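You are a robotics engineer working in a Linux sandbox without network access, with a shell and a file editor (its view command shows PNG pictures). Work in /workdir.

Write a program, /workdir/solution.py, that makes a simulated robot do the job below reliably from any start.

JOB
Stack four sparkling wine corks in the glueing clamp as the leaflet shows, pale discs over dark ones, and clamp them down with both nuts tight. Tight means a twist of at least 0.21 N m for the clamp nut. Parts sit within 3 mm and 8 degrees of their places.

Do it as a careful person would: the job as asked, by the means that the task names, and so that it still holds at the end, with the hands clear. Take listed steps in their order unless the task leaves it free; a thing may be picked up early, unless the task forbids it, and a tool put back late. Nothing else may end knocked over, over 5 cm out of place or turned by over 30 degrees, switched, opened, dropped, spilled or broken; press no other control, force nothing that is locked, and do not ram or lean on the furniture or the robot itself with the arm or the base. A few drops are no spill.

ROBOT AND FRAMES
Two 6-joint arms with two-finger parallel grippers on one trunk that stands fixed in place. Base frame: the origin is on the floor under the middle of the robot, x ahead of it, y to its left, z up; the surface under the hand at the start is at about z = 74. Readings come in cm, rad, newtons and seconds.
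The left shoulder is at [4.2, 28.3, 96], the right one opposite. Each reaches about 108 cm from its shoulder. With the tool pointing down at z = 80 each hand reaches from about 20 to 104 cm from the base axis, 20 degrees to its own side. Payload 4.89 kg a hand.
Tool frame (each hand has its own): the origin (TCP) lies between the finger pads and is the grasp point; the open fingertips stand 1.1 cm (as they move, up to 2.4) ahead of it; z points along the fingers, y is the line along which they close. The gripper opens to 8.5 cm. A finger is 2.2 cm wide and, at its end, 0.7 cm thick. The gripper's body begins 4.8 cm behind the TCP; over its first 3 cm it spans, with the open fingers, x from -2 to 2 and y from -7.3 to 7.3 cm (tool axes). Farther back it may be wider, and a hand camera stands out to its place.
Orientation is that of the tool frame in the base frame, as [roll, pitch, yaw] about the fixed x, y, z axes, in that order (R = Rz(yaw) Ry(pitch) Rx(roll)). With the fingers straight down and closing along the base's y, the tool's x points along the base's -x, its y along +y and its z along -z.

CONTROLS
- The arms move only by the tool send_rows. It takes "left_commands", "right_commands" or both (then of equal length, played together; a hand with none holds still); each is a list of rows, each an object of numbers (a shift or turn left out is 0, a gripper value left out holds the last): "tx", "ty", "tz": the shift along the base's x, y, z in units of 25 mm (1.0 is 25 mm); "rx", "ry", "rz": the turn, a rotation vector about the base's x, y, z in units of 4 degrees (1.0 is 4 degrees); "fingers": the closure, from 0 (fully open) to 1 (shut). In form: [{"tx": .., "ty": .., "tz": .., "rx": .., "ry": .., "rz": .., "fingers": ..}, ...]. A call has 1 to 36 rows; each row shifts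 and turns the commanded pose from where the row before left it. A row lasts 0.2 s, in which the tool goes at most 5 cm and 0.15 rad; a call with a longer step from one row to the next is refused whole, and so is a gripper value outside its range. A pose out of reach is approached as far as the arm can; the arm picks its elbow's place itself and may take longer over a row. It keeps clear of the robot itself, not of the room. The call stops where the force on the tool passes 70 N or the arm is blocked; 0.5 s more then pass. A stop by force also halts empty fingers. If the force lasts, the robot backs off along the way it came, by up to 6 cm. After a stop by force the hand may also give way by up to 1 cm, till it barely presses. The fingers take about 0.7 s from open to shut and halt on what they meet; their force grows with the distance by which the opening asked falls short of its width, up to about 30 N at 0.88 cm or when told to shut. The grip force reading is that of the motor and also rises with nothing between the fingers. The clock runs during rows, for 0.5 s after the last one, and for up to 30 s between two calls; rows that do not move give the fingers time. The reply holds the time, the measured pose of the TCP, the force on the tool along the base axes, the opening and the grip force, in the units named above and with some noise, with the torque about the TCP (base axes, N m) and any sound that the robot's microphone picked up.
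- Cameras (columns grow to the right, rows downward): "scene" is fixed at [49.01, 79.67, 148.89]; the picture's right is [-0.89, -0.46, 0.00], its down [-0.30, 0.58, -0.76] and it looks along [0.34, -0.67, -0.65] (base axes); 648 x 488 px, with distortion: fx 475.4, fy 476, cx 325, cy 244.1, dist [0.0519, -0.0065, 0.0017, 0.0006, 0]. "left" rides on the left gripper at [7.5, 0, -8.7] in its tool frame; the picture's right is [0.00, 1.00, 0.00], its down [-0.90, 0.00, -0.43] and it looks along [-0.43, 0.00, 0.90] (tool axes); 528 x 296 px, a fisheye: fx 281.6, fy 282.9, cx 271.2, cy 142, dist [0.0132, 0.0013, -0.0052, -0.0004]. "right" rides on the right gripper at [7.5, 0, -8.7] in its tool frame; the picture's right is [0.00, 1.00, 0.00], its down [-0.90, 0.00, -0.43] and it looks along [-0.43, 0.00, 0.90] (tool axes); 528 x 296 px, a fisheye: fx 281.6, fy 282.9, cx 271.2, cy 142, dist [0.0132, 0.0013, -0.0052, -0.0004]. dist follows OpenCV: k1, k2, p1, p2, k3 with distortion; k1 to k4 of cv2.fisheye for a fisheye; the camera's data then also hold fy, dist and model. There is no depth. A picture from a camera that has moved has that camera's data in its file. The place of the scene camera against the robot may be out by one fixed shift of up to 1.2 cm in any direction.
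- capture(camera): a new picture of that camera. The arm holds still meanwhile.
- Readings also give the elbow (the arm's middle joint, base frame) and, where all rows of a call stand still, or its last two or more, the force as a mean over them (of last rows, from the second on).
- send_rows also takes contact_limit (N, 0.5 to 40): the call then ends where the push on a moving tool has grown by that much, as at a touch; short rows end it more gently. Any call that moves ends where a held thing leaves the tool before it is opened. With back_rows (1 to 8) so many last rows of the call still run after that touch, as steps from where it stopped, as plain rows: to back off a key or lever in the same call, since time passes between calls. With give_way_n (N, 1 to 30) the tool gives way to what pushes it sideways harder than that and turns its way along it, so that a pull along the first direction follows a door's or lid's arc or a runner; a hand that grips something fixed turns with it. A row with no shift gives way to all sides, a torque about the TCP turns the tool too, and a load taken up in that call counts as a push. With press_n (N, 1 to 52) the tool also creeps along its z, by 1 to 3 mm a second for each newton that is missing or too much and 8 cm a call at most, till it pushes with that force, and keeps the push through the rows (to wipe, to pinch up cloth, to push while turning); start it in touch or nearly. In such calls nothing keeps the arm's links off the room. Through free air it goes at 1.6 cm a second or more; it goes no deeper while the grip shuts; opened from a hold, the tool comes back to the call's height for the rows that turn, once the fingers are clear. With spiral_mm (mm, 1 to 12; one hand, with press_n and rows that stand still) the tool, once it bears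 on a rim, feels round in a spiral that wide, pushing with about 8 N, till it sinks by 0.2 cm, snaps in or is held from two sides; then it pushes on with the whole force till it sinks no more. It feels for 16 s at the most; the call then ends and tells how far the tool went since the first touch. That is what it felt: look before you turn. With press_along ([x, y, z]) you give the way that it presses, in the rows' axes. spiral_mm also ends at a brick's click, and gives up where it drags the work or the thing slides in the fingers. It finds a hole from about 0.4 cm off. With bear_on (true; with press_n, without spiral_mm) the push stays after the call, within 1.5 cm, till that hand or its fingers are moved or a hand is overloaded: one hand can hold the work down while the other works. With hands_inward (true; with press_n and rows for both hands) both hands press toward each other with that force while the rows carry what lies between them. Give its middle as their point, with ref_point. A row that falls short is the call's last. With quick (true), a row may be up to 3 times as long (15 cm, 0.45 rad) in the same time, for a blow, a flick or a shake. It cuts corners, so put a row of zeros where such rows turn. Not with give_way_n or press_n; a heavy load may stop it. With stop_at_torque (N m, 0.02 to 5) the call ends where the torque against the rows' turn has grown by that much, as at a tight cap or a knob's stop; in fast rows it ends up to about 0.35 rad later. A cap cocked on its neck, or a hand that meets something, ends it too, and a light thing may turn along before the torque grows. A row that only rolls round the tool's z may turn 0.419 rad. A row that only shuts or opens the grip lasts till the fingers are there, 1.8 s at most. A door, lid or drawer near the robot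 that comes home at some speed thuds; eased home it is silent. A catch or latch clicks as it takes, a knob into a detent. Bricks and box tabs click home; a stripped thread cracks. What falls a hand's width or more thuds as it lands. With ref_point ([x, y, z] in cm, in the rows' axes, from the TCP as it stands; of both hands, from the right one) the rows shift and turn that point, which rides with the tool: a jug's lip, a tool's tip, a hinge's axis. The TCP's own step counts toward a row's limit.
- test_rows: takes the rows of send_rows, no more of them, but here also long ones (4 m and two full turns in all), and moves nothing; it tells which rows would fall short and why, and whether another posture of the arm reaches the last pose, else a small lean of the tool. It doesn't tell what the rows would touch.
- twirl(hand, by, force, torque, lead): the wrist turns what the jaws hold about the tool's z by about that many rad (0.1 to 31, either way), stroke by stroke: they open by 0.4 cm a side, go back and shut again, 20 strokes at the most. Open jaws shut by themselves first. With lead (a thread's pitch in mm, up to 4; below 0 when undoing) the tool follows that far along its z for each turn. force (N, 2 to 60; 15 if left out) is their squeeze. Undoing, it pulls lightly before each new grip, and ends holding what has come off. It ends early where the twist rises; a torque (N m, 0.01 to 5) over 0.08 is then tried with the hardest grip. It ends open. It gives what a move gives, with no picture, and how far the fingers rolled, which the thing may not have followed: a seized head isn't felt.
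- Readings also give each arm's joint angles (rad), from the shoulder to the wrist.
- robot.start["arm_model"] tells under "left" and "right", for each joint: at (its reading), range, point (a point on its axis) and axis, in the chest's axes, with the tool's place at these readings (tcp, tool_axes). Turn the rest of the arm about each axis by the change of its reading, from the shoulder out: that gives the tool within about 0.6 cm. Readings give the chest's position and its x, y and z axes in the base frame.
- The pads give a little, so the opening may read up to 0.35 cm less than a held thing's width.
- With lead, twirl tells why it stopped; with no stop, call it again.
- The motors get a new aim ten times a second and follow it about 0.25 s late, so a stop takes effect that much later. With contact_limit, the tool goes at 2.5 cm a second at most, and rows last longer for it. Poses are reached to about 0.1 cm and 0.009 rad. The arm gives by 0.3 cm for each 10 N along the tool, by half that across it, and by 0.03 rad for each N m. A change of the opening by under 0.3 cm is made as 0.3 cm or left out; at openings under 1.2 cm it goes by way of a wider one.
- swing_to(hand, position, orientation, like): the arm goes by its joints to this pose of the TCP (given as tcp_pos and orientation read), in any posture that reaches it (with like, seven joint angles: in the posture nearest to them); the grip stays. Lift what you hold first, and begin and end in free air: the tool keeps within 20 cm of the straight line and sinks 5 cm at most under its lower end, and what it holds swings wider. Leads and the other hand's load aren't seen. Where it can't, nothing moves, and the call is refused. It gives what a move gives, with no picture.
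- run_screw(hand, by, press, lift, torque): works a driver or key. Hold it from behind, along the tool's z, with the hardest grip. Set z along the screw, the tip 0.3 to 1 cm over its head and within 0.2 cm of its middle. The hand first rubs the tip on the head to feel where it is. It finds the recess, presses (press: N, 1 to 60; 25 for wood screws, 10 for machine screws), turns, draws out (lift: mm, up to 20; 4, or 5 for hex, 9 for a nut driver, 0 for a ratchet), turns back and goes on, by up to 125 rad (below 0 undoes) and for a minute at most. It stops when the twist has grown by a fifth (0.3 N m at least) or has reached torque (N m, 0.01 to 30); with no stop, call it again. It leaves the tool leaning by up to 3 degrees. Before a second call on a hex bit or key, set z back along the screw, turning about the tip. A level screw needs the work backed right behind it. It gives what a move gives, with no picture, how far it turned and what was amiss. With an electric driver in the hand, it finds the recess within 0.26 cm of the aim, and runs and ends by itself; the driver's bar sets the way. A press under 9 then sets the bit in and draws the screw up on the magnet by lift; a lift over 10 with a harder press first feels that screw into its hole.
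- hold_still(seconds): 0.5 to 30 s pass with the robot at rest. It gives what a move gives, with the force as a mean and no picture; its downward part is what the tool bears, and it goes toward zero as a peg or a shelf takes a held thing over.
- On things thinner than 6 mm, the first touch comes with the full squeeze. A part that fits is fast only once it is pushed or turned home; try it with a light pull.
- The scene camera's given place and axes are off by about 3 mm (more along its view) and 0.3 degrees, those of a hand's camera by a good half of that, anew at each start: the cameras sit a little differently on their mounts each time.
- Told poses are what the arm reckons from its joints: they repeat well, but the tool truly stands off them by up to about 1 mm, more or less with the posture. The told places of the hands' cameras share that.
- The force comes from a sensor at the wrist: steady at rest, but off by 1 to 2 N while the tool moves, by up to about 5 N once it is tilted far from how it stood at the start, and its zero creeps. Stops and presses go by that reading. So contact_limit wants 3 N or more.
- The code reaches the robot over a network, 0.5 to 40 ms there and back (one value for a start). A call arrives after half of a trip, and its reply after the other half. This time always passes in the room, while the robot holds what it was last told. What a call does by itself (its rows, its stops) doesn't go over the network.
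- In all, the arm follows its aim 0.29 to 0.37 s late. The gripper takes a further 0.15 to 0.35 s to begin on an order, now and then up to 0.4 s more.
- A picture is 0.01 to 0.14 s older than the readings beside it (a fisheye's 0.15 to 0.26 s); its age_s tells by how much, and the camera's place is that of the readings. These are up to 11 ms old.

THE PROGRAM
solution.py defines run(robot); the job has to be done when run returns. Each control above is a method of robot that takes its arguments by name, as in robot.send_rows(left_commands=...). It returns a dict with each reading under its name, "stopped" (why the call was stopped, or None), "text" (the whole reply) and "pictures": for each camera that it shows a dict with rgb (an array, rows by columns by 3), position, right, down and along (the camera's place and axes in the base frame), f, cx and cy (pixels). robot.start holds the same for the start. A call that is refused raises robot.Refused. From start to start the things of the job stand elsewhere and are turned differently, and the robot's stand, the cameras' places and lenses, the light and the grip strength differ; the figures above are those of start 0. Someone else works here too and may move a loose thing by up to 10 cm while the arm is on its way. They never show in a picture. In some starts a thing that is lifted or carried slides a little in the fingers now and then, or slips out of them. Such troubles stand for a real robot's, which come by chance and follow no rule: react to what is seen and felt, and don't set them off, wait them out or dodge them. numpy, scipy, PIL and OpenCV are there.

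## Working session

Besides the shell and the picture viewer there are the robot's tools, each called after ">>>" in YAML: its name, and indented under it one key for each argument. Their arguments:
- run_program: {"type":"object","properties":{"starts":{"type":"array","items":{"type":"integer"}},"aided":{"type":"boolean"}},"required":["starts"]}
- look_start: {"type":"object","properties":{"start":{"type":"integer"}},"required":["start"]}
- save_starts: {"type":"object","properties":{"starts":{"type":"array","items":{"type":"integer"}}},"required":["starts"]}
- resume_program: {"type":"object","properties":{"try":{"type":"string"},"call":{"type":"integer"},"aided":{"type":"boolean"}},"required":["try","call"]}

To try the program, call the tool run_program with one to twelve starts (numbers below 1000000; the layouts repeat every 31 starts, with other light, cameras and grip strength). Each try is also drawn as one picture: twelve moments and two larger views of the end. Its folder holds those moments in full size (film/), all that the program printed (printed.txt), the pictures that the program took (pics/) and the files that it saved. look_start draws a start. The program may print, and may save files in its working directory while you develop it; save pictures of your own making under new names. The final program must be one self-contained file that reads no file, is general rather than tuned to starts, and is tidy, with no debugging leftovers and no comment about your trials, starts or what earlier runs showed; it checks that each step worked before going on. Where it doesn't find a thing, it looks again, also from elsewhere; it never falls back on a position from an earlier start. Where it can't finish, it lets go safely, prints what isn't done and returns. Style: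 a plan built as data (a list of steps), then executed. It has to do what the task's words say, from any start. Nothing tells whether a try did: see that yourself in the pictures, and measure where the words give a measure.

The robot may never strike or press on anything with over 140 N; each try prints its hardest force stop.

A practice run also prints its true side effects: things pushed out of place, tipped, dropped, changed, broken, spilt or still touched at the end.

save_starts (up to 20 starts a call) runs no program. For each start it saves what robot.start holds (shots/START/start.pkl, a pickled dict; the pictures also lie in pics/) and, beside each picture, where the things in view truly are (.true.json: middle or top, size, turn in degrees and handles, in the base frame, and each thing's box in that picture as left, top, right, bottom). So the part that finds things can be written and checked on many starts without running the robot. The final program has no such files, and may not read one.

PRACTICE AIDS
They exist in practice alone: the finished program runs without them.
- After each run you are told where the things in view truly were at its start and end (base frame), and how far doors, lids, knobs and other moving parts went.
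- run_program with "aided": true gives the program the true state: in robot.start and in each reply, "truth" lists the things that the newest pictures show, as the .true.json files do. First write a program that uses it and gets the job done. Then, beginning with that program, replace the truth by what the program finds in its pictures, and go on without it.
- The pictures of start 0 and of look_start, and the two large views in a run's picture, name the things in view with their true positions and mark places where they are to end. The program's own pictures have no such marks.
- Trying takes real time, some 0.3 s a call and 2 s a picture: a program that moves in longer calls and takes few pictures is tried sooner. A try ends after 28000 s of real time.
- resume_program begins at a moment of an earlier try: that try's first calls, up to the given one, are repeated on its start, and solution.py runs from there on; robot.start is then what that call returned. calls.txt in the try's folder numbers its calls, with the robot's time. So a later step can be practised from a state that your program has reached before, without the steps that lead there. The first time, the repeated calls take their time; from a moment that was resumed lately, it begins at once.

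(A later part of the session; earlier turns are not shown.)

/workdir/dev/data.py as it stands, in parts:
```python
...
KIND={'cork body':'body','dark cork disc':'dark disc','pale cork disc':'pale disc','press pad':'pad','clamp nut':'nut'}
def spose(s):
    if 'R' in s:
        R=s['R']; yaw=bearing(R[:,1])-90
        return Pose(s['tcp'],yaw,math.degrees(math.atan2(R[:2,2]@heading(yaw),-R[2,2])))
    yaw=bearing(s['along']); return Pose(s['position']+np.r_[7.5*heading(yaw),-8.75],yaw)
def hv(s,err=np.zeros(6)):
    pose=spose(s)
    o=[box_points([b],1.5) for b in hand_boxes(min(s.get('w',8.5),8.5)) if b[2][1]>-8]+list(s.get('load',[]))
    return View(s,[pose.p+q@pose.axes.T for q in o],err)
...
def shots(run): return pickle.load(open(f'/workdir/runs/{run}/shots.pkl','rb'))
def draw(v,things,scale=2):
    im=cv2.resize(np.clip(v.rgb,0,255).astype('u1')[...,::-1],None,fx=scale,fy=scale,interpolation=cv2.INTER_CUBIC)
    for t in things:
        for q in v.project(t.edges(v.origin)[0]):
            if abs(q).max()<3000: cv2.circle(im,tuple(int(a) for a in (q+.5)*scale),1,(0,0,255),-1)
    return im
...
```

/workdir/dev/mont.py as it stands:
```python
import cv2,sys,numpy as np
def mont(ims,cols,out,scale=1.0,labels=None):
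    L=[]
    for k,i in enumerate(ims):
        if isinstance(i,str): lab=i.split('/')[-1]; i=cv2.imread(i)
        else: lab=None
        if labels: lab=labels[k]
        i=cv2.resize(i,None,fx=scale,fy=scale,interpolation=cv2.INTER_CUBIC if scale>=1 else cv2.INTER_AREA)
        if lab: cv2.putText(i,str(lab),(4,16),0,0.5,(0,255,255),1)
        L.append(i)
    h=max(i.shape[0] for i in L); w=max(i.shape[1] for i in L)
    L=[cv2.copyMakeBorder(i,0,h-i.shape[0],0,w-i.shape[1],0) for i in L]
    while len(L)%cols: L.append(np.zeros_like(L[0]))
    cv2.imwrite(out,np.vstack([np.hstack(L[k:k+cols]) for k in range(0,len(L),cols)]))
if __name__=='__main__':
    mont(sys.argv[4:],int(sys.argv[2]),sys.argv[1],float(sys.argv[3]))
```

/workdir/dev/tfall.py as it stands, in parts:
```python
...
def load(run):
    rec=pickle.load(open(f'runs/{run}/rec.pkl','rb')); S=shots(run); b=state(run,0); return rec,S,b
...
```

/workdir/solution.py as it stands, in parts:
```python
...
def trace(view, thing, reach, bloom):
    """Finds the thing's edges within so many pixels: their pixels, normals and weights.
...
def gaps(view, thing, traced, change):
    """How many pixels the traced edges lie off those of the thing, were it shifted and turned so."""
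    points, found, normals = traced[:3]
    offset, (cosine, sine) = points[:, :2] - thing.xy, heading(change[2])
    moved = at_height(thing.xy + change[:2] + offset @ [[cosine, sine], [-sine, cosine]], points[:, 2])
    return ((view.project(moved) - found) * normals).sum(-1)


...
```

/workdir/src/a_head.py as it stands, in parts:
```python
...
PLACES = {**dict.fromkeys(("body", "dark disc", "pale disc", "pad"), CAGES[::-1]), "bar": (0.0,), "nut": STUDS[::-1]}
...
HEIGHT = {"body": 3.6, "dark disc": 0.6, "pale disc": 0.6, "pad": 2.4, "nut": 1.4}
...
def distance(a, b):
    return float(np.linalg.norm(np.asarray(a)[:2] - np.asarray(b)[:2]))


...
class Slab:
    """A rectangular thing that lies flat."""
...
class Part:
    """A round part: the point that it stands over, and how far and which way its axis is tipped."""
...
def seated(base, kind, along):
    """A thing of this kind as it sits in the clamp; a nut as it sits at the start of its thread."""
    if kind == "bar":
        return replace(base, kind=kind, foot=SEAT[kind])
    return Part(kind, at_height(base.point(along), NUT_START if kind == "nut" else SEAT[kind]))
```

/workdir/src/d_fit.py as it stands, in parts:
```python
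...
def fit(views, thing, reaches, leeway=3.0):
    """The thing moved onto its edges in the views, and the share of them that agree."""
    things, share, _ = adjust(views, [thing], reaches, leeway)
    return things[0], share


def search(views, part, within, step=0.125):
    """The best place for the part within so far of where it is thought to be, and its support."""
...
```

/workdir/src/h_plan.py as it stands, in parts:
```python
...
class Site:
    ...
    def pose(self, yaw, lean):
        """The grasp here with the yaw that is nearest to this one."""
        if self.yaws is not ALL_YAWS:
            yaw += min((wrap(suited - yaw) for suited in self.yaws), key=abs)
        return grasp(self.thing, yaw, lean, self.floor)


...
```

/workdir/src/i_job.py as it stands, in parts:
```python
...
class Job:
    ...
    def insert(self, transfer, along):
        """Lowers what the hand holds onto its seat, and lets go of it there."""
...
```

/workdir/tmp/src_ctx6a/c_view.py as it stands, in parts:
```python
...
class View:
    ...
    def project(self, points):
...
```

```bash
cd /workdir && cat runs/027_start55/printed.txt | cut -c1-600; cat dev/data.py
```

```text
bring the clamp within reach: the part slipped out of the fingers
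put a body into cage 3: the fingers did not shut on the body
put a dark disc into cage 1: the dark disc is not where it was
put a dark disc into cage 2: the dark disc is not where it was
put a dark disc into cage 3: the fallen dark disc is out of reach
put a dark disc into cage 3: the fingers did not shut on the dark disc
put a dark disc into cage 3: the fingers did not shut on the dark disc
put a dark disc into cage 3: the fallen dark disc is out of reach
put a dark disc into cage 4: the dark disc is not where it was
run nut 1 down: the bar does not lie on the pads
run nut 1 down: the bar does not lie on the pads
run nut 1 down: the bar does not lie on the pads
run nut 1 down: the bar does not lie on the pads
run nut 1 down: the bar does not lie on the pads
Done: four corks are stacked and both nuts are tight.
calls 1150 clock 2607.5 shots 304
import sys; sys.path.insert(0,'/workdir/dev'); sys.path.insert(0,'/workdir')
from solution import *
from mont import mont
import pickle,glob,json,time
np.set_printoptions(precision=2,suppress=True,linewidth=180)
KIND={'cork body':'body','dark cork disc':'dark disc','pale cork disc':'pale disc','press pad':'pad','clamp nut':'nut'}
def spose(s):
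    if 'R' in s:
        R=s['R']; yaw=bearing(R[:,1])-90
        return Pose(s['tcp'],yaw,math.degrees(math.atan2(R[:2,2]@heading(yaw),-R[2,2])))
    yaw=bearing(s['along']); return Pose(s['position']+np.r_[7.5*heading(yaw),-8.75],yaw)
def hv(s,err=np.zeros(6)):
    pose=spose(s)
    o=[box_points([b],1.5) for b in hand_boxes(min(s.get('w',8.5),8.5)) if b[2][1]>-8]+list(s.get('load',[]))
    return View(s,[pose.p+q@pose.axes.T for q in o],err)
def tparts(truth): return [Part(KIND[t['name']],np.array([*t['centre'][:2],t['foot_top_z'][0]])) for t in truth if t['name'] in KIND and t['tilt']<3]
def shots(run): return pickle.load(open(f'/workdir/runs/{run}/shots.pkl','rb'))
def draw(v,things,scale=2):
    im=cv2.resize(np.clip(v.rgb,0,255).astype('u1')[...,::-1],None,fx=scale,fy=scale,interpolation=cv2.INTER_CUBIC)
    for t in things:
        for q in v.project(t.edges(v.origin)[0]):
            if abs(q).max()<3000: cv2.circle(im,tuple(int(a) for a in (q+.5)*scale),1,(0,0,255),-1)
    return im
def state(run,call):
    St=pickle.load(open(f'/workdir/runs/{run}/states.pkl','rb')); s=St[max(k for k in St if k<=call)]
    b=Bench(); b.slabs={t['kind']:Slab(**t) for t in s['slabs']}; b.parts=[Part(t['kind'],t['p'],t.get('tilt',0.),t.get('yaw',0.)) for t in s['parts']]
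    for k in('stacks','bar_on','nuts_on','rim','fixed'): setattr(b,k,s[k])
    return b
def hvb(s,b):
    pose=spose(s)
    o=[box_points([x],1.5) for x in hand_boxes(min(s.get('w',8.5),8.5)) if x[2][1]>-8]+list(s.get('load',[]))
    return View(s,[pose.p+q@pose.axes.T for q in o]+[t.body() for t in b.mounted()],s['err'])
def masked(v,things,scale=2):
    im=draw(v,things,scale); m=cv2.resize(v.clear,None,fx=scale,fy=scale)<.5; im[m]=im[m]//2+np.array([0,0,60],'u1'); return im
```

View /workdir/runs/027_start55/film.png

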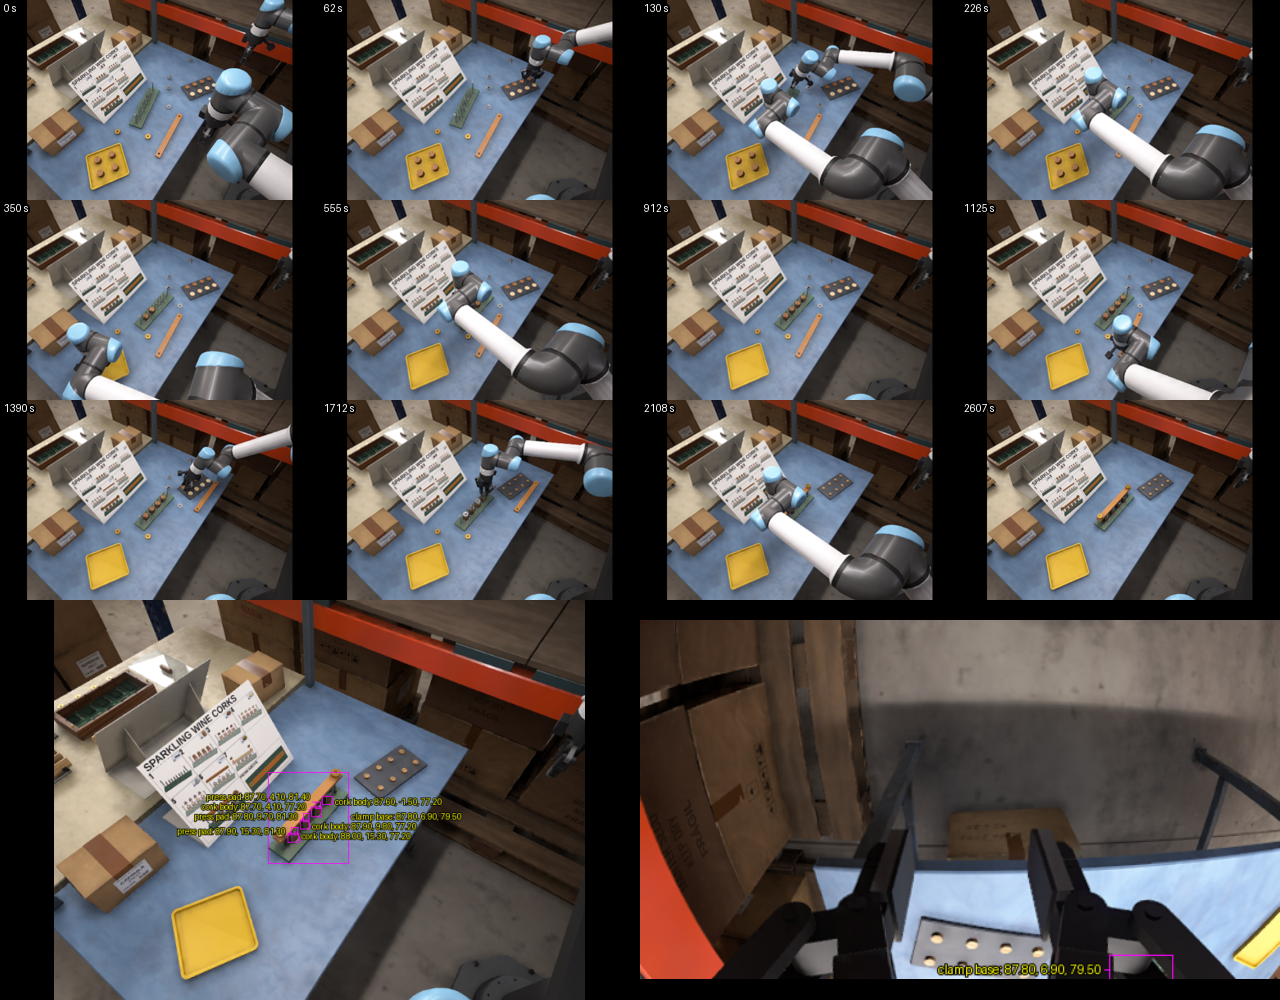

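```bash
cd /workdir && grep -n "NOTE part\|shot .*part_below\|NOTE calib" runs/027_start55/log.txt | head -50; cat dev/mont.py
```

```text
29:NOTE calibrated left 0.86 [ 0.1   0.37  0.03 -0.    0.01 -0.  ]
40:NOTE calibrated right 0.69 [-0.15 -0.08  0.18 -0.   -0.   -0.  ]
45:  #37 shot 15 left look<part_below<take<shift
46:NOTE part pad 0.8 1.0 0.75 [-0.01 -0.12]
150:  #125 shot 39 left look<part_below<take<fetch
151:NOTE part body 0.74 1.0 0.91 [-0.17  0.01]
164:  #135 shot 41 left look<part_below<take<fetch
165:NOTE part body 0.77 1.0 0.91 [-0.01 -0.  ]
178:  #145 shot 43 left look<part_below<take<fetch
179:NOTE part body 0.75 1.0 0.93 [-0.11  0.04]
232:  #190 shot 57 left look<part_below<take<fetch
233:NOTE part body 0.74 1.0 0.91 [-0.1   0.15]
246:  #200 shot 59 left look<part_below<take<fetch
247:NOTE part body 0.78 1.0 0.91 [ 0.01 -0.05]
262:  #211 shot 61 left look<part_below<take<fetch
263:NOTE part dark disc 0.71 1.0 0.16 [-0.12  0.06]
328:  #266 shot 81 left look<part_below<take<fetch
329:NOTE part dark disc 0.77 1.0 0.83 [-0.01  0.08]
344:  #277 shot 83 left look<part_below<take<fetch
345:NOTE part dark disc 0.76 1.0 0.25 [0.05 0.03]
410:  #332 shot 103 left look<part_below<take<fetch
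411:NOTE part dark disc 0.78 1.0 0.87 [0.04 0.04]
481:  #389 shot 121 left look<part_below<take<fetch
482:NOTE part dark disc 0.52 1.0 0.4 [-0.1  -0.18]
823:  #671 shot 197 right look<part_below<take<fetch
824:NOTE part dark disc 0.85 1.0 1.0 [0.04 0.02]
837:  #681 shot 199 right look<part_below<take<fetch
838:NOTE part dark disc 0.31 1.0 0.36 [ 0.17 -0.3 ]
889:  #724 shot 213 right look<part_below<take<fetch
890:NOTE part dark disc 0.8 1.0 0.82 [0.02 0.04]
909:  #738 shot 216 left look<part_below<take<fetch
910:NOTE part pale disc 0.89 1.0 0.9 [-0.07 -0.07]
923:  #748 shot 218 left look<part_below<take<fetch
924:NOTE part pale disc 0.89 1.0 0.81 [-0.11 -0.03]
937:  #758 shot 220 left look<part_below<take<fetch
938:NOTE part pale disc 0.91 1.0 0.91 [ 0.01 -0.13]
952:  #769 shot 222 right look<part_below<take<fetch
953:NOTE part pale disc 0.86 1.0 0.8 [0.02 0.01]
967:  #780 shot 224 left look<part_below<take<fetch
968:NOTE part pad 0.76 1.0 0.77 [-0.02  0.04]
984:  #792 shot 226 right look<part_below<take<fetch
985:NOTE part pad 0.59 1.0 0.61 [-0.01 -0.06]
1001:  #804 shot 228 right look<part_below<take<fetch
1002:NOTE part pad 0.74 1.0 0.79 [-0.04  0.  ]
1015:  #814 shot 230 right look<part_below<take<fetch
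1016:NOTE part pad 0.75 1.0 0.79 [-0.04  0.06]
1054:  #841 shot 236 left look<part_below<take<fetch
1055:NOTE part nut 0.86 1.0 0.78 [0.06 0.1 ]
1070:  #852 shot 238 left look<part_below<take<fetch
1071:NOTE part nut 0.8 1.0 0.78 [0.11 0.18]
import cv2,sys,numpy as np
def mont(ims,cols,out,scale=1.0,labels=None):
    L=[]
    for k,i in enumerate(ims):
        if isinstance(i,str): lab=i.split('/')[-1]; i=cv2.imread(i)
        else: lab=None
        if labels: lab=labels[k]
        i=cv2.resize(i,None,fx=scale,fy=scale,interpolation=cv2.INTER_CUBIC if scale>=1 else cv2.INTER_AREA)
        if lab: cv2.putText(i,str(lab),(4,16),0,0.5,(0,255,255),1)
        L.append(i)
    h=max(i.shape[0] for i in L); w=max(i.shape[1] for i in L)
    L=[cv2.copyMakeBorder(i,0,h-i.shape[0],0,w-i.shape[1],0) for i in L]
    while len(L)%cols: L.append(np.zeros_like(L[0]))
    cv2.imwrite(out,np.vstack([np.hstack(L[k:k+cols]) for k in range(0,len(L),cols)]))
if __name__=='__main__':
    mont(sys.argv[4:],int(sys.argv[2]),sys.argv[1],float(sys.argv[3]))
```

```bash
cd /workdir && cat > tmp/t1.py <<'E'
import sys; sys.path.insert(0,'dev')
from data import *
S=shots('027_start55')
ims=[];labs=[]
for i in (61,81,83,103,199,213):
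    s=S[i]; v=hv(s,s['err']); pose=spose(s)
    T=[t for t in s['truth'] if 'dark' in t['name']]
    t=min(T,key=lambda t:distance(t['centre'],pose.p))
    p=Part('dark disc',np.array([*t['centre'][:2],75.8]))
    seen,su=search([v],p,1.25); f,sh=fit([v],seen,(3,2))
    c=v.project(p.p+[0,0,.3]).astype(int)
    print(i,t['centre'],t['tilt'],pose.p,pose.lean,su,sh,f.xy-p.xy,seen.xy-p.xy)
    for th in ([],[f]):
        im=draw(v,th,3); x,y=c*3
        im=cv2.copyMakeBorder(im,150,150,150,150,0)
        ims.append(im[y:y+300,x:x+300]); labs.append(f'{i} {su:.2f} {sh:.2f}')
mont(ims,4,'tmp/a.png',1,labs)
E
python3 tmp/t1.py
```

```text
61 [80.5, -19.1, 76.1] 0 [ 80.12 -19.05  83.6 ] 20.225956783536674 0.7220623514857469 0.17391304347826086 [-0.    0.07] [0.12 0.  ]
81 [77.8, -24.0, 76.1] 0 [ 77.42 -23.79  83.63] 20.11082472265341 0.7749564724119185 0.8260869565217391 [ 0.06 -0.05] [0.12 0.  ]
83 [75.1, -28.9, 76.1] 0 [ 74.73 -28.59  83.64] 19.82438341218159 0.7569405680008182 0.3188405797101449 [ 0.07 -0.05] [0.12 0.  ]
103 [72.4, -33.8, 76.1] 0 [ 71.98 -33.18  83.68] 27.215498730977167 0.7960924057633252 0.8695652173913043 [ 0.01 -0.04] [0. 0.]
199 [79.4, -28.2, 76.1] 0 [66.88 -7.73 83.86] 9.969589842561296 0.0 0.0 [-1.25 -1.25] [-1.25 -1.25]
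213 [79.4, -28.2, 76.1] 0 [ 79.62 -28.21  83.55] -9.91237174774803 0.8089471760506749 0.835820895522388 [ 0.06 -0.02] [0. 0.]
```

View /workdir/tmp/a.png

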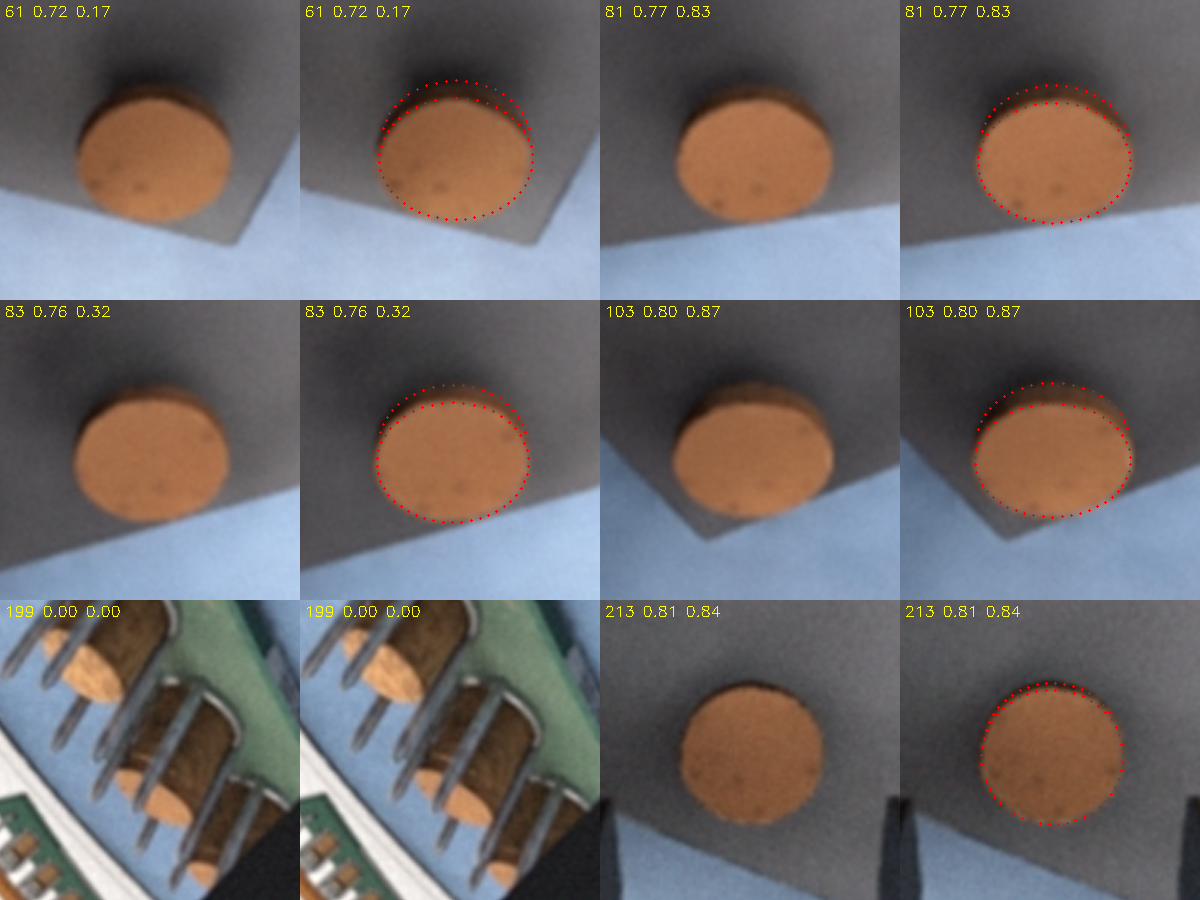

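```bash
cd /workdir && cat > tmp/t2.py <<'E'
import sys; sys.path.insert(0,'dev')
from data import *
import solution as so
S=shots('027_start55')
for i in (61,81,83):
    s=S[i]; v=hv(s,s['err']); pose=spose(s)
    T=[t for t in s['truth'] if 'dark' in t['name']]
    t=min(T,key=lambda t:distance(t['centre'],pose.p))
    p=Part('dark disc',np.array([*t['centre'][:2],75.8]))
    seen,su=search([v],p,1.25)
    ls=optimize.least_squares
    def spy(*a,**k):
        r=ls(*a,**k); print('  x',r.x,r.nfev,r.status,r.cost); return r
    optimize.least_squares=spy
    f,sh=fit([v],seen,(3,2))
    optimize.least_squares=ls
    print(i,sh)
    tr=trace(v,seen,3,0.0); print(gaps(v,seen,tr,np.zeros(3)).round(1)); print(tr[3].round(1))
E
python3 tmp/t2.py
```

```text
  x [-0.07  0.01 27.43  2.6 ] 14 2 9.041891612570797
  x [-0.06  0.05 -0.22  2.49] 5 2 4.125203434395574
61 0.17391304347826086
[-0.4 -0.8 -0.8 -0.5 -0.5 -0.5 -0.7 -0.6 -0.9 -1.5 -1.8 -1.8 -1.6 -1.6 -1.4 -1.2 -0.8 -0.3  0.1  0.4  0.6  0.  -0.2 -0.1  0.2  0.6  0.8  0.6 -2.3 -1.5 -0.4  0.1  0.1 -0.1 -0.5
 -1.4 -2.3 -2.9  1.   1.   1.   0.9  0.7  0.5  0.4  0.3  0.2 -0.   0.6  1.9  2.5  2.7  2.8  2.9  2.9  3.   2.9  2.9  2.9  2.9  2.9  2.9  2.8  2.8  2.8  2.8  2.7  2.7  2.4  2.1]
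[1. 1. 1. 1. 1. 1. 1. 1. 1. 1. 1. 1. 1. 1. 1. 1. 1. 1. 1. 1. 1. 1. 1. 1. 1. 1. 1. 1. 1. 1. 1. 1. 1. 1. 1. 1. 0. 0. 1. 1. 1. 1. 1. 1. 1. 1. 1. 1. 1. 1. 1. 0. 0. 0. 0. 0. 0. 0. 0.
 0. 0. 0. 0. 0. 0. 0. 0. 0. 1. 1.]
  x [-0.06 -0.04 10.46  0.65] 9 2 9.354796425575932
  x [-0.   -0.01  0.08  0.27] 5 2 3.5900067889176537
81 0.8260869565217391
[ 0.6  0.7  0.6  0.3 -0.4 -0.8 -1.2 -1.2 -1.1 -1.4 -1.3 -1.5 -1.7 -1.8 -1.8 -1.4 -1.3 -1.2 -1.6 -1.6 -1.5 -1.3 -1.  -0.8 -0.8 -0.7 -0.5 -2.9 -2.3 -1.2 -0.3  0.2  0.2  0.3 -0.2
 -1.  -1.9 -2.7  1.   1.   1.   1.1  1.   0.9  0.7  0.5  0.4  0.4  1.   0.8  0.8  2.9  3.   2.9  2.9  2.9  2.9  2.9  2.9  2.8  2.7  2.4  2.   1.4  0.8  0.3  1.9  2.5  2.8  2.7]
[1. 1. 1. 1. 1. 1. 1. 1. 1. 1. 1. 1. 1. 1. 1. 1. 1. 1. 1. 1. 1. 1. 1. 1. 1. 1. 1. 0. 1. 1. 1. 1. 1. 1. 1. 1. 1. 0. 1. 1. 1. 1. 1. 1. 1. 1. 1. 1. 1. 1. 1. 0. 0. 0. 0. 0. 0. 0. 0.
 0. 0. 1. 1. 1. 1. 1. 1. 0. 0. 0.]
  x [-0.08 -0.04 24.34  2.39] 14 2 13.767706317447097
  x [ 0.02 -0.01  0.18  1.32] 11 2 2.589664843138414
83 0.3188405797101449
[ 0.1 -0.3 -0.4 -0.4 -0.5 -0.7 -1.  -1.3 -1.6 -2.1 -2.  -2.  -2.2 -2.  -1.6 -1.6 -1.5 -1.8 -1.8 -1.9 -1.8 -1.6 -1.2 -1.  -0.8 -0.6 -0.6 -0.2 -2.6 -1.9 -1.1 -0.4 -0.2 -0.2 -0.8
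 -1.7 -2.5  1.4  1.6  1.7  1.4  1.4  1.5  1.5  1.3  1.1  0.5  0.5  2.6  2.5  2.3  0.5  0.2  2.5  2.8  2.8  2.9  2.8  2.5  2.4  2.2  1.6  0.8  0.3 -0.1  2.2  2.3  2.5  2.5  2.8]
[1. 1. 1. 1. 1. 1. 1. 1. 1. 1. 1. 1. 1. 1. 1. 1. 1. 1. 1. 1. 1. 1. 1. 1. 1. 1. 1. 1. 1. 1. 1. 1. 1. 1. 1. 1. 1. 1. 1. 1. 1. 1. 1. 1. 1. 1. 1. 1. 0. 0. 0. 1. 1. 0. 0. 0. 0. 0. 1.
 1. 1. 1. 1. 1. 1. 1. 0. 0. 0. 0.]
```

```bash
cd /workdir && awk '/STEP put a pad into cage 1/,/STEP run nut 2/' runs/027_start55/log.txt | grep -v "travel\|shot\|move<" | cut -c1-200 | head -90
```

```text
STEP put a pad into cage 1 call 777
NOTE part pad 0.76 1.0 0.77 [-0.02  0.04]
  #781 t1610.9 l feel<take<fetch<install 15r contact_limit=6.0 [77.04, -4.45, 77.46] y89.9 l0.1 F[-0.1, 1.1, 0.7] g0.0 w2.55
  #782 t1612.0 l grip<hold<take<fetch 1r  [77.04, -4.45, 77.47] y90.0 l0.1 F[0.3, 0.8, 0.6] g21.4 w1.51
NOTE slab base 2 1.0 [87.82  6.78] 87.89 [-0.15  0.  ]
  #786 t1618.0 l feel<insert<install<perform 6r contact_limit=6.0 [88.2, 15.26, 84.1] y87.7 l0.2 F[0.0, 1.6, 0.2] g22.0 w1.51 STOP stopped in row 6 (left hand): the force on the tool changed 
NOTE short 0.51
  #787 t1625.8 l work_in<insert<install<perform 3r press_n=8.0 press_along=[0.0, 0.0, -1.0] spiral_mm=3.5 [88.04, 15.34, 83.53] y88.4 l-0.4 F[-1.2, 0.7, 1.1] g21.9 w1.51 STOP stopped in row 3 (left ha
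NOTE spiral -0.07 [0.15 0.09]
  #788 t1627.0 l grip<release<insert<install 1r  [88.06, 15.33, 83.43] y88.4 l-0.4 F[-0.5, 0.5, 0.2] g0.1 w2.6
STEP put a pad into cage 2 call 789
NOTE part pad 0.59 1.0 0.61 [-0.01 -0.06]
  #793 t1641.6 r feel<take<fetch<install 15r contact_limit=6.0 [91.66, -42.68, 77.57] y-69.8 l34.0 F[-0.8, -1.1, -1.4] g0.0 w2.52
  #794 t1642.8 r grip<hold<take<fetch 1r  [91.66, -42.68, 77.58] y-69.8 l34.0 F[-0.8, -1.0, -1.6] g21.9 w1.51
NOTE slab base 2 1.0 [87.88  7.28] 88.52 [-0.29  0.38]
  #798 t1651.7 r feel<insert<install<perform 7r contact_limit=6.0 [88.02, 9.04, 84.57] y88.7 l34.3 F[0.9, -0.7, -2.0] g21.6 w1.51 STOP stopped in row 7 (right hand): the force on the tool changed
NOTE short 0.77
  #799 t1668.9 r work_in<insert<install<perform 3r press_n=8.0 press_along=[0.0, 0.0, -1.0] spiral_mm=3.5 [87.94, 9.0, 83.74] y89.0 l34.4 F[-1.9, -4.3, 7.8] g22.3 w1.51
NOTE spiral -0.06 [-0.02 -0.02]
  #800 t1670.5 r grip<release<insert<install 1r  [87.94, 8.99, 83.65] y89.0 l34.2 F[0.9, 0.1, -1.6] g0.0 w2.6
STEP put a pad into cage 3 call 802
NOTE part pad 0.74 1.0 0.79 [-0.04  0.  ]
  #805 t1683.5 r feel<take<fetch<install 15r contact_limit=6.0 [95.64, -21.09, 77.56] y-100.0 l-19.9 F[0.8, -0.5, -1.3] g0.1 w2.6
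  #806 t1684.7 r grip<hold<take<fetch 1r  [95.64, -21.09, 77.56] y-100.0 l-19.9 F[0.7, -0.5, -1.2] g22.2 w1.51
NOTE slab base 2 1.0 [87.89  6.9 ] 88.55 [-0.29  0.  ]
  #810 t1691.3 r feel<insert<install<perform 6r contact_limit=6.0 [87.84, 3.52, 83.81] y-91.6 l-20.0 F[-0.5, 1.2, -1.0] g22.2 w1.51
NOTE short 0.04
  #811 t1692.7 r grip<release<insert<install 1r  [87.84, 3.52, 83.81] y-91.6 l-20.0 F[0.3, 0.0, -0.5] g0.0 w2.6
STEP put a pad into cage 4 call 812
NOTE part pad 0.75 1.0 0.79 [-0.04  0.06]
  #815 t1704.4 r feel<take<fetch<install 15r contact_limit=6.0 [90.97, -12.79, 77.52] y90.0 l10.3 F[1.2, -0.7, -0.6] g0.2 w2.6
  #816 t1705.6 r grip<hold<take<fetch 1r  [90.97, -12.79, 77.52] y90.0 l10.3 F[1.2, -0.5, -0.5] g21.8 w1.51
NOTE slab base 2 1.0 [87.82  6.9 ] 88.74 [-0.36  0.  ]
  #820 t1711.4 r feel<insert<install<perform 6r contact_limit=6.0 [87.62, -1.83, 83.72] y88.2 l9.7 F[0.3, -0.2, -0.8] g21.9 w1.51
NOTE short 0.04
  #821 t1712.4 r grip<release<insert<install 1r  [87.63, -1.83, 83.84] y88.2 l9.7 F[1.0, -1.6, -1.0] g0.1 w2.6
STEP keep the clamp within reach call 822
STEP lay the bar on the pads call 822
NOTE slab base 1 0.94 [87.86  6.89] 88.17 [-0.1   0.12]
NOTE slab base 2 1.0 [87.76  6.77] 88.12 [-0.1  -0.13]
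NOTE slab bar 1 1.0 [ 66.99 -21.23] 89.47 [ 0.07 -0.06]
NOTE slab bar 2 1.0 [ 66.91 -21.22] 89.37 [-0.08  0.  ]
  #832 t1737.0 l feel<take<fetch<install 14r contact_limit=6.0 [66.84, -21.17, 76.48] y-90.0 l0.0 F[-0.4, 1.1, 0.8] g0.0 w4.12
  #833 t1738.2 l grip<hold<take<fetch 1r  [66.83, -21.15, 76.45] y-90.0 l0.4 F[-0.9, 1.9, -0.1] g22.3 w3.0
  #836 t1744.8 l feel<insert<install<perform 10r contact_limit=6.0 [87.77, 6.82, 87.44] y-92.2 l0.1 F[0.3, 1.4, -1.6] g21.7 w3.0 STOP stopped in row 6 (left hand): the force on the tool changed 
NOTE short 2.31
  #837 t1748.7 l work_in<insert<install<perform 3r press_n=8.0 press_along=[0.0, 0.0, -1.0] spiral_mm=3.5 [87.8, 6.85, 85.49] y-91.4 l-1.5 F[-1.1, 1.0, -2.0] g21.7 w3.0 STOP stopped in row 3 (left han
NOTE spiral 0.36 [ 0.01 -0.04]
  #838 t1749.9 l grip<release<insert<install 1r  [87.8, 6.85, 85.49] y-91.4 l-1.5 F[-0.7, 1.0, -0.6] g0.1 w4.09
STEP set a nut on stud 1 call 839
NOTE part nut 0.86 1.0 0.78 [0.06 0.1 ]
  #842 t1759.5 l feel<take<fetch<install 15r contact_limit=6.0 [80.61, 23.46, 76.54] y20.0 l-0.4 F[-0.8, 1.3, -0.2] g0.1 w4.03
  #843 t1760.7 l grip<hold<take<fetch 1r  [80.61, 23.46, 76.54] y20.0 l-0.3 F[-0.5, 1.4, 0.2] g22.0 w3.0
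NOTE slab base 2 1.0 [87.86  6.86] 88.1 [0.1  0.09]
  #847 t1766.0 l feel<insert<install<perform 5r contact_limit=6.0 [88.45, 19.68, 87.54] y20.0 l0.1 F[-1.4, 1.2, 0.2] g21.7 w3.0 STOP stopped in row 5 (left hand): the force on the tool changed 
NOTE short 0.6
  #848 t1773.3 l work_in<insert<install<perform 3r press_n=8.0 press_along=[0.0, 0.0, -1.0] spiral_mm=3.5 [88.16, 19.72, 86.99] y20.0 l-0.5 F[-0.7, 1.5, 0.9] g21.3 w2.97 STOP stopped in row 3 (left ha
NOTE spiral 0.04 [0.04 0.17]
  #849 t1774.5 l grip<release<insert<install 1r  [88.16, 19.72, 86.99] y20.0 l-0.5 F[-0.9, 1.4, 0.2] g0.0 w4.09
STEP set a nut on stud 2 call 850
NOTE part nut 0.8 1.0 0.78 [0.11 0.18]
  #853 t1781.8 l feel<take<fetch<install 15r contact_limit=6.0 [95.75, 31.03, 76.78] y-0.2 l19.9 F[-0.4, 1.4, -0.4] g0.2 w4.09
  #854 t1783.0 l grip<hold<take<fetch 1r  [95.75, 31.03, 76.78] y-0.2 l19.9 F[-0.4, 1.1, -0.3] g21.5 w3.05
NOTE slab base 2 0.92 [87.97  6.92] 88.28 [0.21 0.15]
  #858 t1790.2 l feel<insert<install<perform 5r contact_limit=6.0 [86.94, -5.88, 87.16] y0.2 l19.8 F[-0.8, 1.3, -1.4] g22.0 w3.0 STOP stopped in row 5 (left hand): the force on the tool changed 
NOTE short 0.05
  #859 t1791.4 l grip<release<insert<install 1r  [86.94, -5.88, 87.17] y0.2 l19.9 F[-0.7, 1.2, -0.1] g0.0 w4.12
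STEP run nut 1 down call 860
NOTE slab base 2 1.0 [87.84  6.79] 88.19 [0.08 0.02]
  #864 t1799.9 l touch<gap_under_nut<run_nut_down<perform 27r contact_limit=3.0 [88.17, 19.63, 88.39] y-5.9 l-0.4 F[-0.6, 1.1, 0.3] g12.2 w0.0 STOP stopped in row 16 (left hand): the force on the tool
  #868 t1805.1 l touch<gap_under_nut<run_nut_down<perform 21r contact_limit=3.0 [88.11, 16.12, 86.83] y-5.8 l-0.4 F[-0.3, 1.0, 1.0] g12.1 w0.0 STOP stopped in row 5 (left hand): the force on the tool 
NOTE gap 12.8 86.02 0.16
TROUBLE the bar does not lie on the pads
  #871 t1808.6 l grip<release<let_go<recover 1r  [88.15, 16.26, 88.41] y-6.3 l-0.0 F[-1.4, 1.0, -0.7] g0.0 w1.09
  #872 t1809.6 l lift<let_go<recover<perform 1r  [88.14, 16.19, 91.36] y-6.3 l0.3 F[-0.8, 1.3, -0.3] g0.2 w1.09
NOTE survey []
NOTE slab base 1 0.92 [87.92  6.85] 88.27 [0.1  0.03]
NOTE slab base 2 1.0 [87.85  6.82] 88.24 [-0.06 -0.03]
  #895 t1845.9 l touch<gap_under_nut<run_nut_down<perform 27r contact_limit=3.0 [88.2, 19.61, 88.36] y-6.1 l-0.1 F[-0.6, 0.9, -0.1] g16.0 w0.0 STOP stopped in row 17 (left hand): the force on the tool
  #899 t1851.0 l touch<gap_under_nut<run_nut_down<perform 21r contact_limit=3.0 [88.19, 16.14, 86.81] y-6.1 l-0.1 F[-1.0, 1.4, 0.6] g16.9 w0.0 STOP stopped in row 5 (left hand): the force on the tool 
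NOTE gap 12.8 85.99 0.15
TROUBLE the bar does not lie on the pads
  #902 t1854.6 l grip<release<let_go<recover 1r  [88.21, 16.15, 88.42] y-6.1 l0.0 F[-0.7, 0.8, -0.6] g0.1 w1.09
  #903 t1855.4 l lift<let_go<recover<perform 1r  [88.18, 16.17, 91.34] y-6.1 l-0.1 F[-0.8, 1.2, -1.1] g0.0 w1.09
NOTE survey []
NOTE slab base 1 0.97 [87.94  6.85] 88.28 [ 0.1 -0. ]
NOTE slab base 2 1.0 [87.81  6.85] 88.23 [-0.13  0.01]
  #926 t1891.1 l touch<gap_under_nut<run_nut_down<perform 27r contact_limit=3.0 [88.22, 19.62, 88.38] y-5.9 l0.3 F[-0.2, 0.8, 0.6] g17.2 w0.0 STOP stopped in row 15 (left hand): the force on the tool 
  #930 t1896.6 l touch<gap_under_nut<run_nut_down<perform 21r contact_limit=3.0 [88.16, 16.12, 86.79] y-5.9 l-0.1 F[-0.9, 2.1, 1.4] g12.3 w0.0 STOP stopped in row 7 (left hand): the force on the tool 
NOTE gap 12.8 86.01 0.19
```

```bash
cd /workdir && python3 - <<'E'
import sys; sys.path.insert(0,'dev')
from data import *
S=shots('027_start55')
for i in list(range(224,244))+[len(S)-1]:
    s=S[i]
    print(i,s['n'],s['name'],[(t['name'][:5],t['centre'],t['tilt']) for t in (s['truth'] or []) if any(k in t['name'] for k in('pad','bar','nut'))])
E
```

```text
224 780 look<part_below<take<fetch [('press', [95.7, -20.5, 75.2], 0), ('press', [92.0, -43.7, 75.2], 0), ('press', [77.0, -4.5, 75.2], 0)]
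225 785 look<slab_seen<slab_below<hover [('press', [95.7, -20.5, 75.2], 0), ('press', [92.0, -43.7, 75.2], 0), ('press', [88.2, 15.2, 83.7], 0)]
226 792 look<part_below<take<fetch [('press', [95.7, -20.5, 75.2], 0), ('press', [92.0, -43.7, 75.2], 0), ('press', [88.1, 15.3, 81.4], 0)]
227 797 look<slab_seen<slab_below<hover [('press', [95.7, -20.5, 75.2], 0), ('press', [88.1, 9.6, 83.9], 0), ('press', [88.1, 15.3, 81.4], 0)]
228 804 look<part_below<take<fetch [('press', [95.7, -20.5, 75.2], 0), ('press', [88.0, 10.1, 81.9], 28), ('press', [88.1, 15.3, 81.4], 0)]
229 809 look<slab_seen<slab_below<hover [('press', [87.8, 4.0, 83.8], 1), ('press', [88.0, 10.1, 81.9], 28), ('press', [88.1, 15.3, 81.4], 0)]
230 814 look<part_below<take<fetch [('press', [87.8, 4.1, 81.4], 0), ('press', [88.0, 10.1, 81.9], 28), ('press', [88.1, 15.3, 81.4], 0)]
231 819 look<slab_seen<slab_below<hover [('press', [87.8, 4.1, 81.4], 0), ('press', [88.0, 10.1, 81.9], 28), ('press', [88.1, 15.3, 81.4], 0)]
232 825 look<slab_seen<sight<sight_base [('press', [87.8, 4.1, 81.4], 0), ('press', [88.0, 10.1, 81.9], 28), ('press', [88.1, 15.3, 81.4], 0)]
233 827 look<slab_seen<slab_below<hover [('press', [87.8, 4.1, 81.4], 0), ('press', [88.0, 10.1, 81.9], 28), ('press', [88.1, 15.3, 81.4], 0)]
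234 829 look<slab_seen<sight<take [('press', [87.8, 4.1, 81.4], 0), ('press', [88.0, 10.1, 81.9], 28), ('press', [88.1, 15.3, 81.4], 0)]
235 831 look<slab_seen<slab_below<take [('press', [87.8, 4.1, 81.4], 0), ('press', [88.0, 10.1, 81.9], 28), ('press', [88.1, 15.3, 81.4], 0)]
236 841 look<part_below<take<fetch [('press', [87.8, 4.1, 81.4], 0), ('press', [88.0, 10.0, 81.9], 26), ('press', [88.1, 15.3, 81.4], 0)]
237 846 look<slab_seen<slab_below<hover [('press', [87.8, 4.1, 81.4], 0), ('press', [88.0, 10.0, 81.9], 26), ('press', [88.1, 15.3, 81.4], 0)]
238 852 look<part_below<take<fetch [('press', [87.8, 4.1, 81.4], 0), ('press', [88.0, 10.0, 81.9], 26), ('press', [88.0, 15.3, 81.4], 0)]
239 857 look<slab_seen<slab_below<hover [('press', [87.8, 4.1, 81.4], 0), ('press', [88.0, 10.0, 81.9], 26), ('press', [88.0, 15.3, 81.4], 0)]
240 862 look<slab_seen<slab_below<over_nut [('press', [87.8, 4.1, 81.4], 0), ('press', [88.0, 10.0, 81.9], 26), ('press', [88.0, 15.3, 81.4], 0)]
241 875 look<survey<recover<perform [('press', [87.8, 4.1, 81.4], 0), ('press', [88.0, 10.0, 81.9], 25), ('press', [88.0, 15.3, 81.4], 0)]
242 877 look<survey<recover<perform [('press', [87.8, 4.1, 81.4], 0), ('press', [88.0, 10.0, 81.9], 25), ('press', [88.0, 15.3, 81.4], 0)]
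243 879 look<survey<recover<perform [('press', [87.8, 4.1, 81.4], 0), ('press', [88.0, 10.0, 81.9], 25), ('press', [88.0, 15.3, 81.4], 0)]
303 1145 look<slab_seen<slab_below<over_nut [('press', [87.7, 4.1, 81.4], 0), ('press', [87.8, 9.7, 81.3], 0), ('press', [87.9, 15.3, 81.3], 0)]
```

```bash
cd /workdir
cp -r src tmp/src_ctx7a; cat > dev/tseat.py <<'E'
"""lists things that sit wrong in the clamp at the first picture of the following step"""
import sys; sys.path.insert(0,'/workdir/dev')
from data import *
import re
n=0;bad=0
for run in sys.argv[1:]:
    try: S=shots(run); St=pickle.load(open(f'/workdir/runs/{run}/states.pkl','rb'))
    except Exception as e: continue
    keys=sorted(St)
    for k0,k1 in zip(keys,keys[1:]):
        m=re.match(r'put a (.*) into cage (\d)',St[k0]['step'])
        if not m: continue
        s=next((s for s in S if s['n']>k1),None)
        if not s or not s['truth']: continue
        base=next(t for t in St[k1]['slabs'] if t['kind']=='base'); base=Slab(**base)
        want=seated(base,m[1],PLACES[m[1]][int(m[2])-1])
        T=[t for t in s['truth'] if KIND.get(t['name'])==m[1] and distance(t['centre'],want.xy)<2.5]
        if not T: continue
        n+=1; t=T[0]; dz=t['centre'][2]-want.foot-HEIGHT[m[1]]/2
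        if abs(dz)>0.14 or 3<t['tilt']<177 or (t['tilt']>3 and m[1]=='pad'): bad+=1; print(run,St[k0]['step'],t['centre'],round(dz,2),t['tilt'],'call',k1)
print(n,bad)
E
python3 dev/tseat.py $(cd runs; ls -d 020* 024* 025* 026* 027*)
```

```text
025_start11 put a dark disc into cage 2 [81.7, 12.7, 79.7] 0.4 17 call 99
027_start44 put a dark disc into cage 2 [83.0, 12.8, 80.4] 1.1 6 call 145
027_start55 put a pad into cage 2 [88.0, 10.1, 81.9] 0.5 28 call 802
545 3
```

```bash
cd /workdir && grep -h "work_in<" -A1 runs/02[457]*/log.txt | grep -v "^--" | paste - - | python3 -c "
import sys,re,collections
C=collections.Counter()
for l in sys.stdin:
    m=re.search(r'l(-?[\d.]+) F\[(.*?)\] g\S+ w(\S+)(.*?)\tNOTE spiral (\S+)',l)
    if not m: 
        m=re.search(r'l(-?[\d.]+) F\[(.*?)\] w(\S+)(.*?)\tNOTE spiral (\S+)',l)
    if not m: continue
    C[(round(float(m[3])*2)/2,m[4][:80])]+=1
    if 'STOP' not in m[4]: print(l[:200].strip(), m[5])
for k,v in C.items(): print(k,v)
"; grep -c "feel<insert" runs/02[457]*/log.txt | awk -F: '{s+=$2} END {print s}'
```

```text
#123 t277.3 l work_in<insert<install<perform 3r press_n=8.0 press_along=[0.0, 0.0, -1.0] spiral_mm=3.5 [87.52, -4.46, 79.25] y-92.8 l20.1 F[-0.5, 13.4, 7.3] w3.07	NOTE spiral -0.11 [0.1  0.08] -0.11
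#358 t789.2 r work_in<insert<install<perform 3r press_n=8.0 press_along=[0.0, 0.0, -1.0] spiral_mm=3.5 [83.98, 7.44, 83.49] y55.5 l10.8 F[6.4, 7.0, 5.2] w1.49	NOTE spiral -0.21 [0.16 0.  ] -0.21
#295 t650.0 l work_in<insert<install<perform 3r press_n=8.0 press_along=[0.0, 0.0, -1.0] spiral_mm=3.5 [83.1, 10.98, 83.49] y-89.3 l9.0 F[1.4, 1.3, 7.6] w1.48	NOTE spiral -0.21 [-0.3   0.19] -0.21
#304 t656.2 l work_in<insert<install<perform 3r press_n=8.0 press_along=[0.0, 0.0, -1.0] spiral_mm=3.5 [69.78, 25.31, 83.46] y-28.5 l40.8 F[2.2, -1.2, 8.2] w1.52	NOTE spiral -0.22 [-0.06  0.21] -0.22
#84 t208.9 l work_in<insert<install<perform 3r press_n=8.0 press_along=[0.0, 0.0, -1.0] spiral_mm=3.5 [70.56, 23.63, 79.11] y-10.7 l0.1 F[-10.1, 3.9, 12.2] w3.07	NOTE spiral -0.02 [0.04 0.03] -0.02
#114 t288.2 l work_in<insert<install<perform 3r press_n=8.0 press_along=[0.0, 0.0, -1.0] spiral_mm=3.5 [87.77, 12.2, 79.15] y83.1 l-0.1 F[-0.3, 5.0, 7.3] w3.09	NOTE spiral 0.02 [-0.03  0.11] 0.02
#291 t705.1 r work_in<insert<install<perform 3r press_n=8.0 press_along=[0.0, 0.0, -1.0] spiral_mm=3.5 [87.55, 11.16, 83.45] y77.4 l34.6 F[-12.3, -7.6, 9.0] w1.53	NOTE spiral -0.35 [-0.09  0.05] -0.35
#216 t516.1 l work_in<insert<install<perform 3r press_n=8.0 press_along=[0.0, 0.0, -1.0] spiral_mm=3.5 [86.94, 9.34, 81.72] y-101.3 l27.9 F[3.9, -5.0, 8.6] w3.04	NOTE spiral -0.3 [0.09 0.32] -0.3
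#57 t137.8 l work_in<insert<install<perform 3r press_n=8.0 press_along=[0.0, 0.0, -1.0] spiral_mm=3.5 [80.43, 17.02, 79.13] y98.7 l0.3 F[7.6, -4.9, 6.4] g36.0 w3.08	NOTE spiral 0.0 [-0.04 -0.03] 0.0
#69 t182.5 l work_in<insert<install<perform 3r press_n=8.0 press_along=[0.0, 0.0, -1.0] spiral_mm=3.5 [81.54, 11.49, 79.1] y97.8 l0.1 F[-2.8, 1.5, 8.4] g36.0 w3.08	NOTE spiral -0.03 [-0.05 -0.12] -0.03
#80 t227.3 l work_in<insert<install<perform 3r press_n=8.0 press_along=[0.0, 0.0, -1.0] spiral_mm=3.5 [82.5, 6.0, 79.09] y-78.5 l-0.6 F[5.2, -2.4, 6.3] g36.1 w3.08	NOTE spiral -0.04 [-0.05 -0.07] -0.04
#799 t1668.9 r work_in<insert<install<perform 3r press_n=8.0 press_along=[0.0, 0.0, -1.0] spiral_mm=3.5 [87.94, 9.0, 83.74] y89.0 l34.4 F[-1.9, -4.3, 7.8] g22.3 w1.51	NOTE spiral -0.06 [-0.02 -0.02] -0.06
#46 t111.0 l work_in<insert<install<perform 3r press_n=8.0 press_along=[0.0, 0.0, -1.0] spiral_mm=3.5 [84.17, 20.56, 79.11] y89.7 l0.0 F[-0.5, 1.6, 9.6] g32.0 w3.07	NOTE spiral -0.02 [0.02 0.26] -0.02
(3.0, '') 8
(3.0, ' STOP stopped in row 3 (left hand): it sank and bears again, or is') 126
(3.0, ' STOP stopped in row 3 (right hand): it sank and bears again, or i') 37
(1.5, ' STOP stopped in row 3 (left hand): it sank and bears again, or is') 5
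(1.5, '') 5
(1.5, ' STOP stopped in row 3 (right hand): it sank and bears again, or i') 4
546
```

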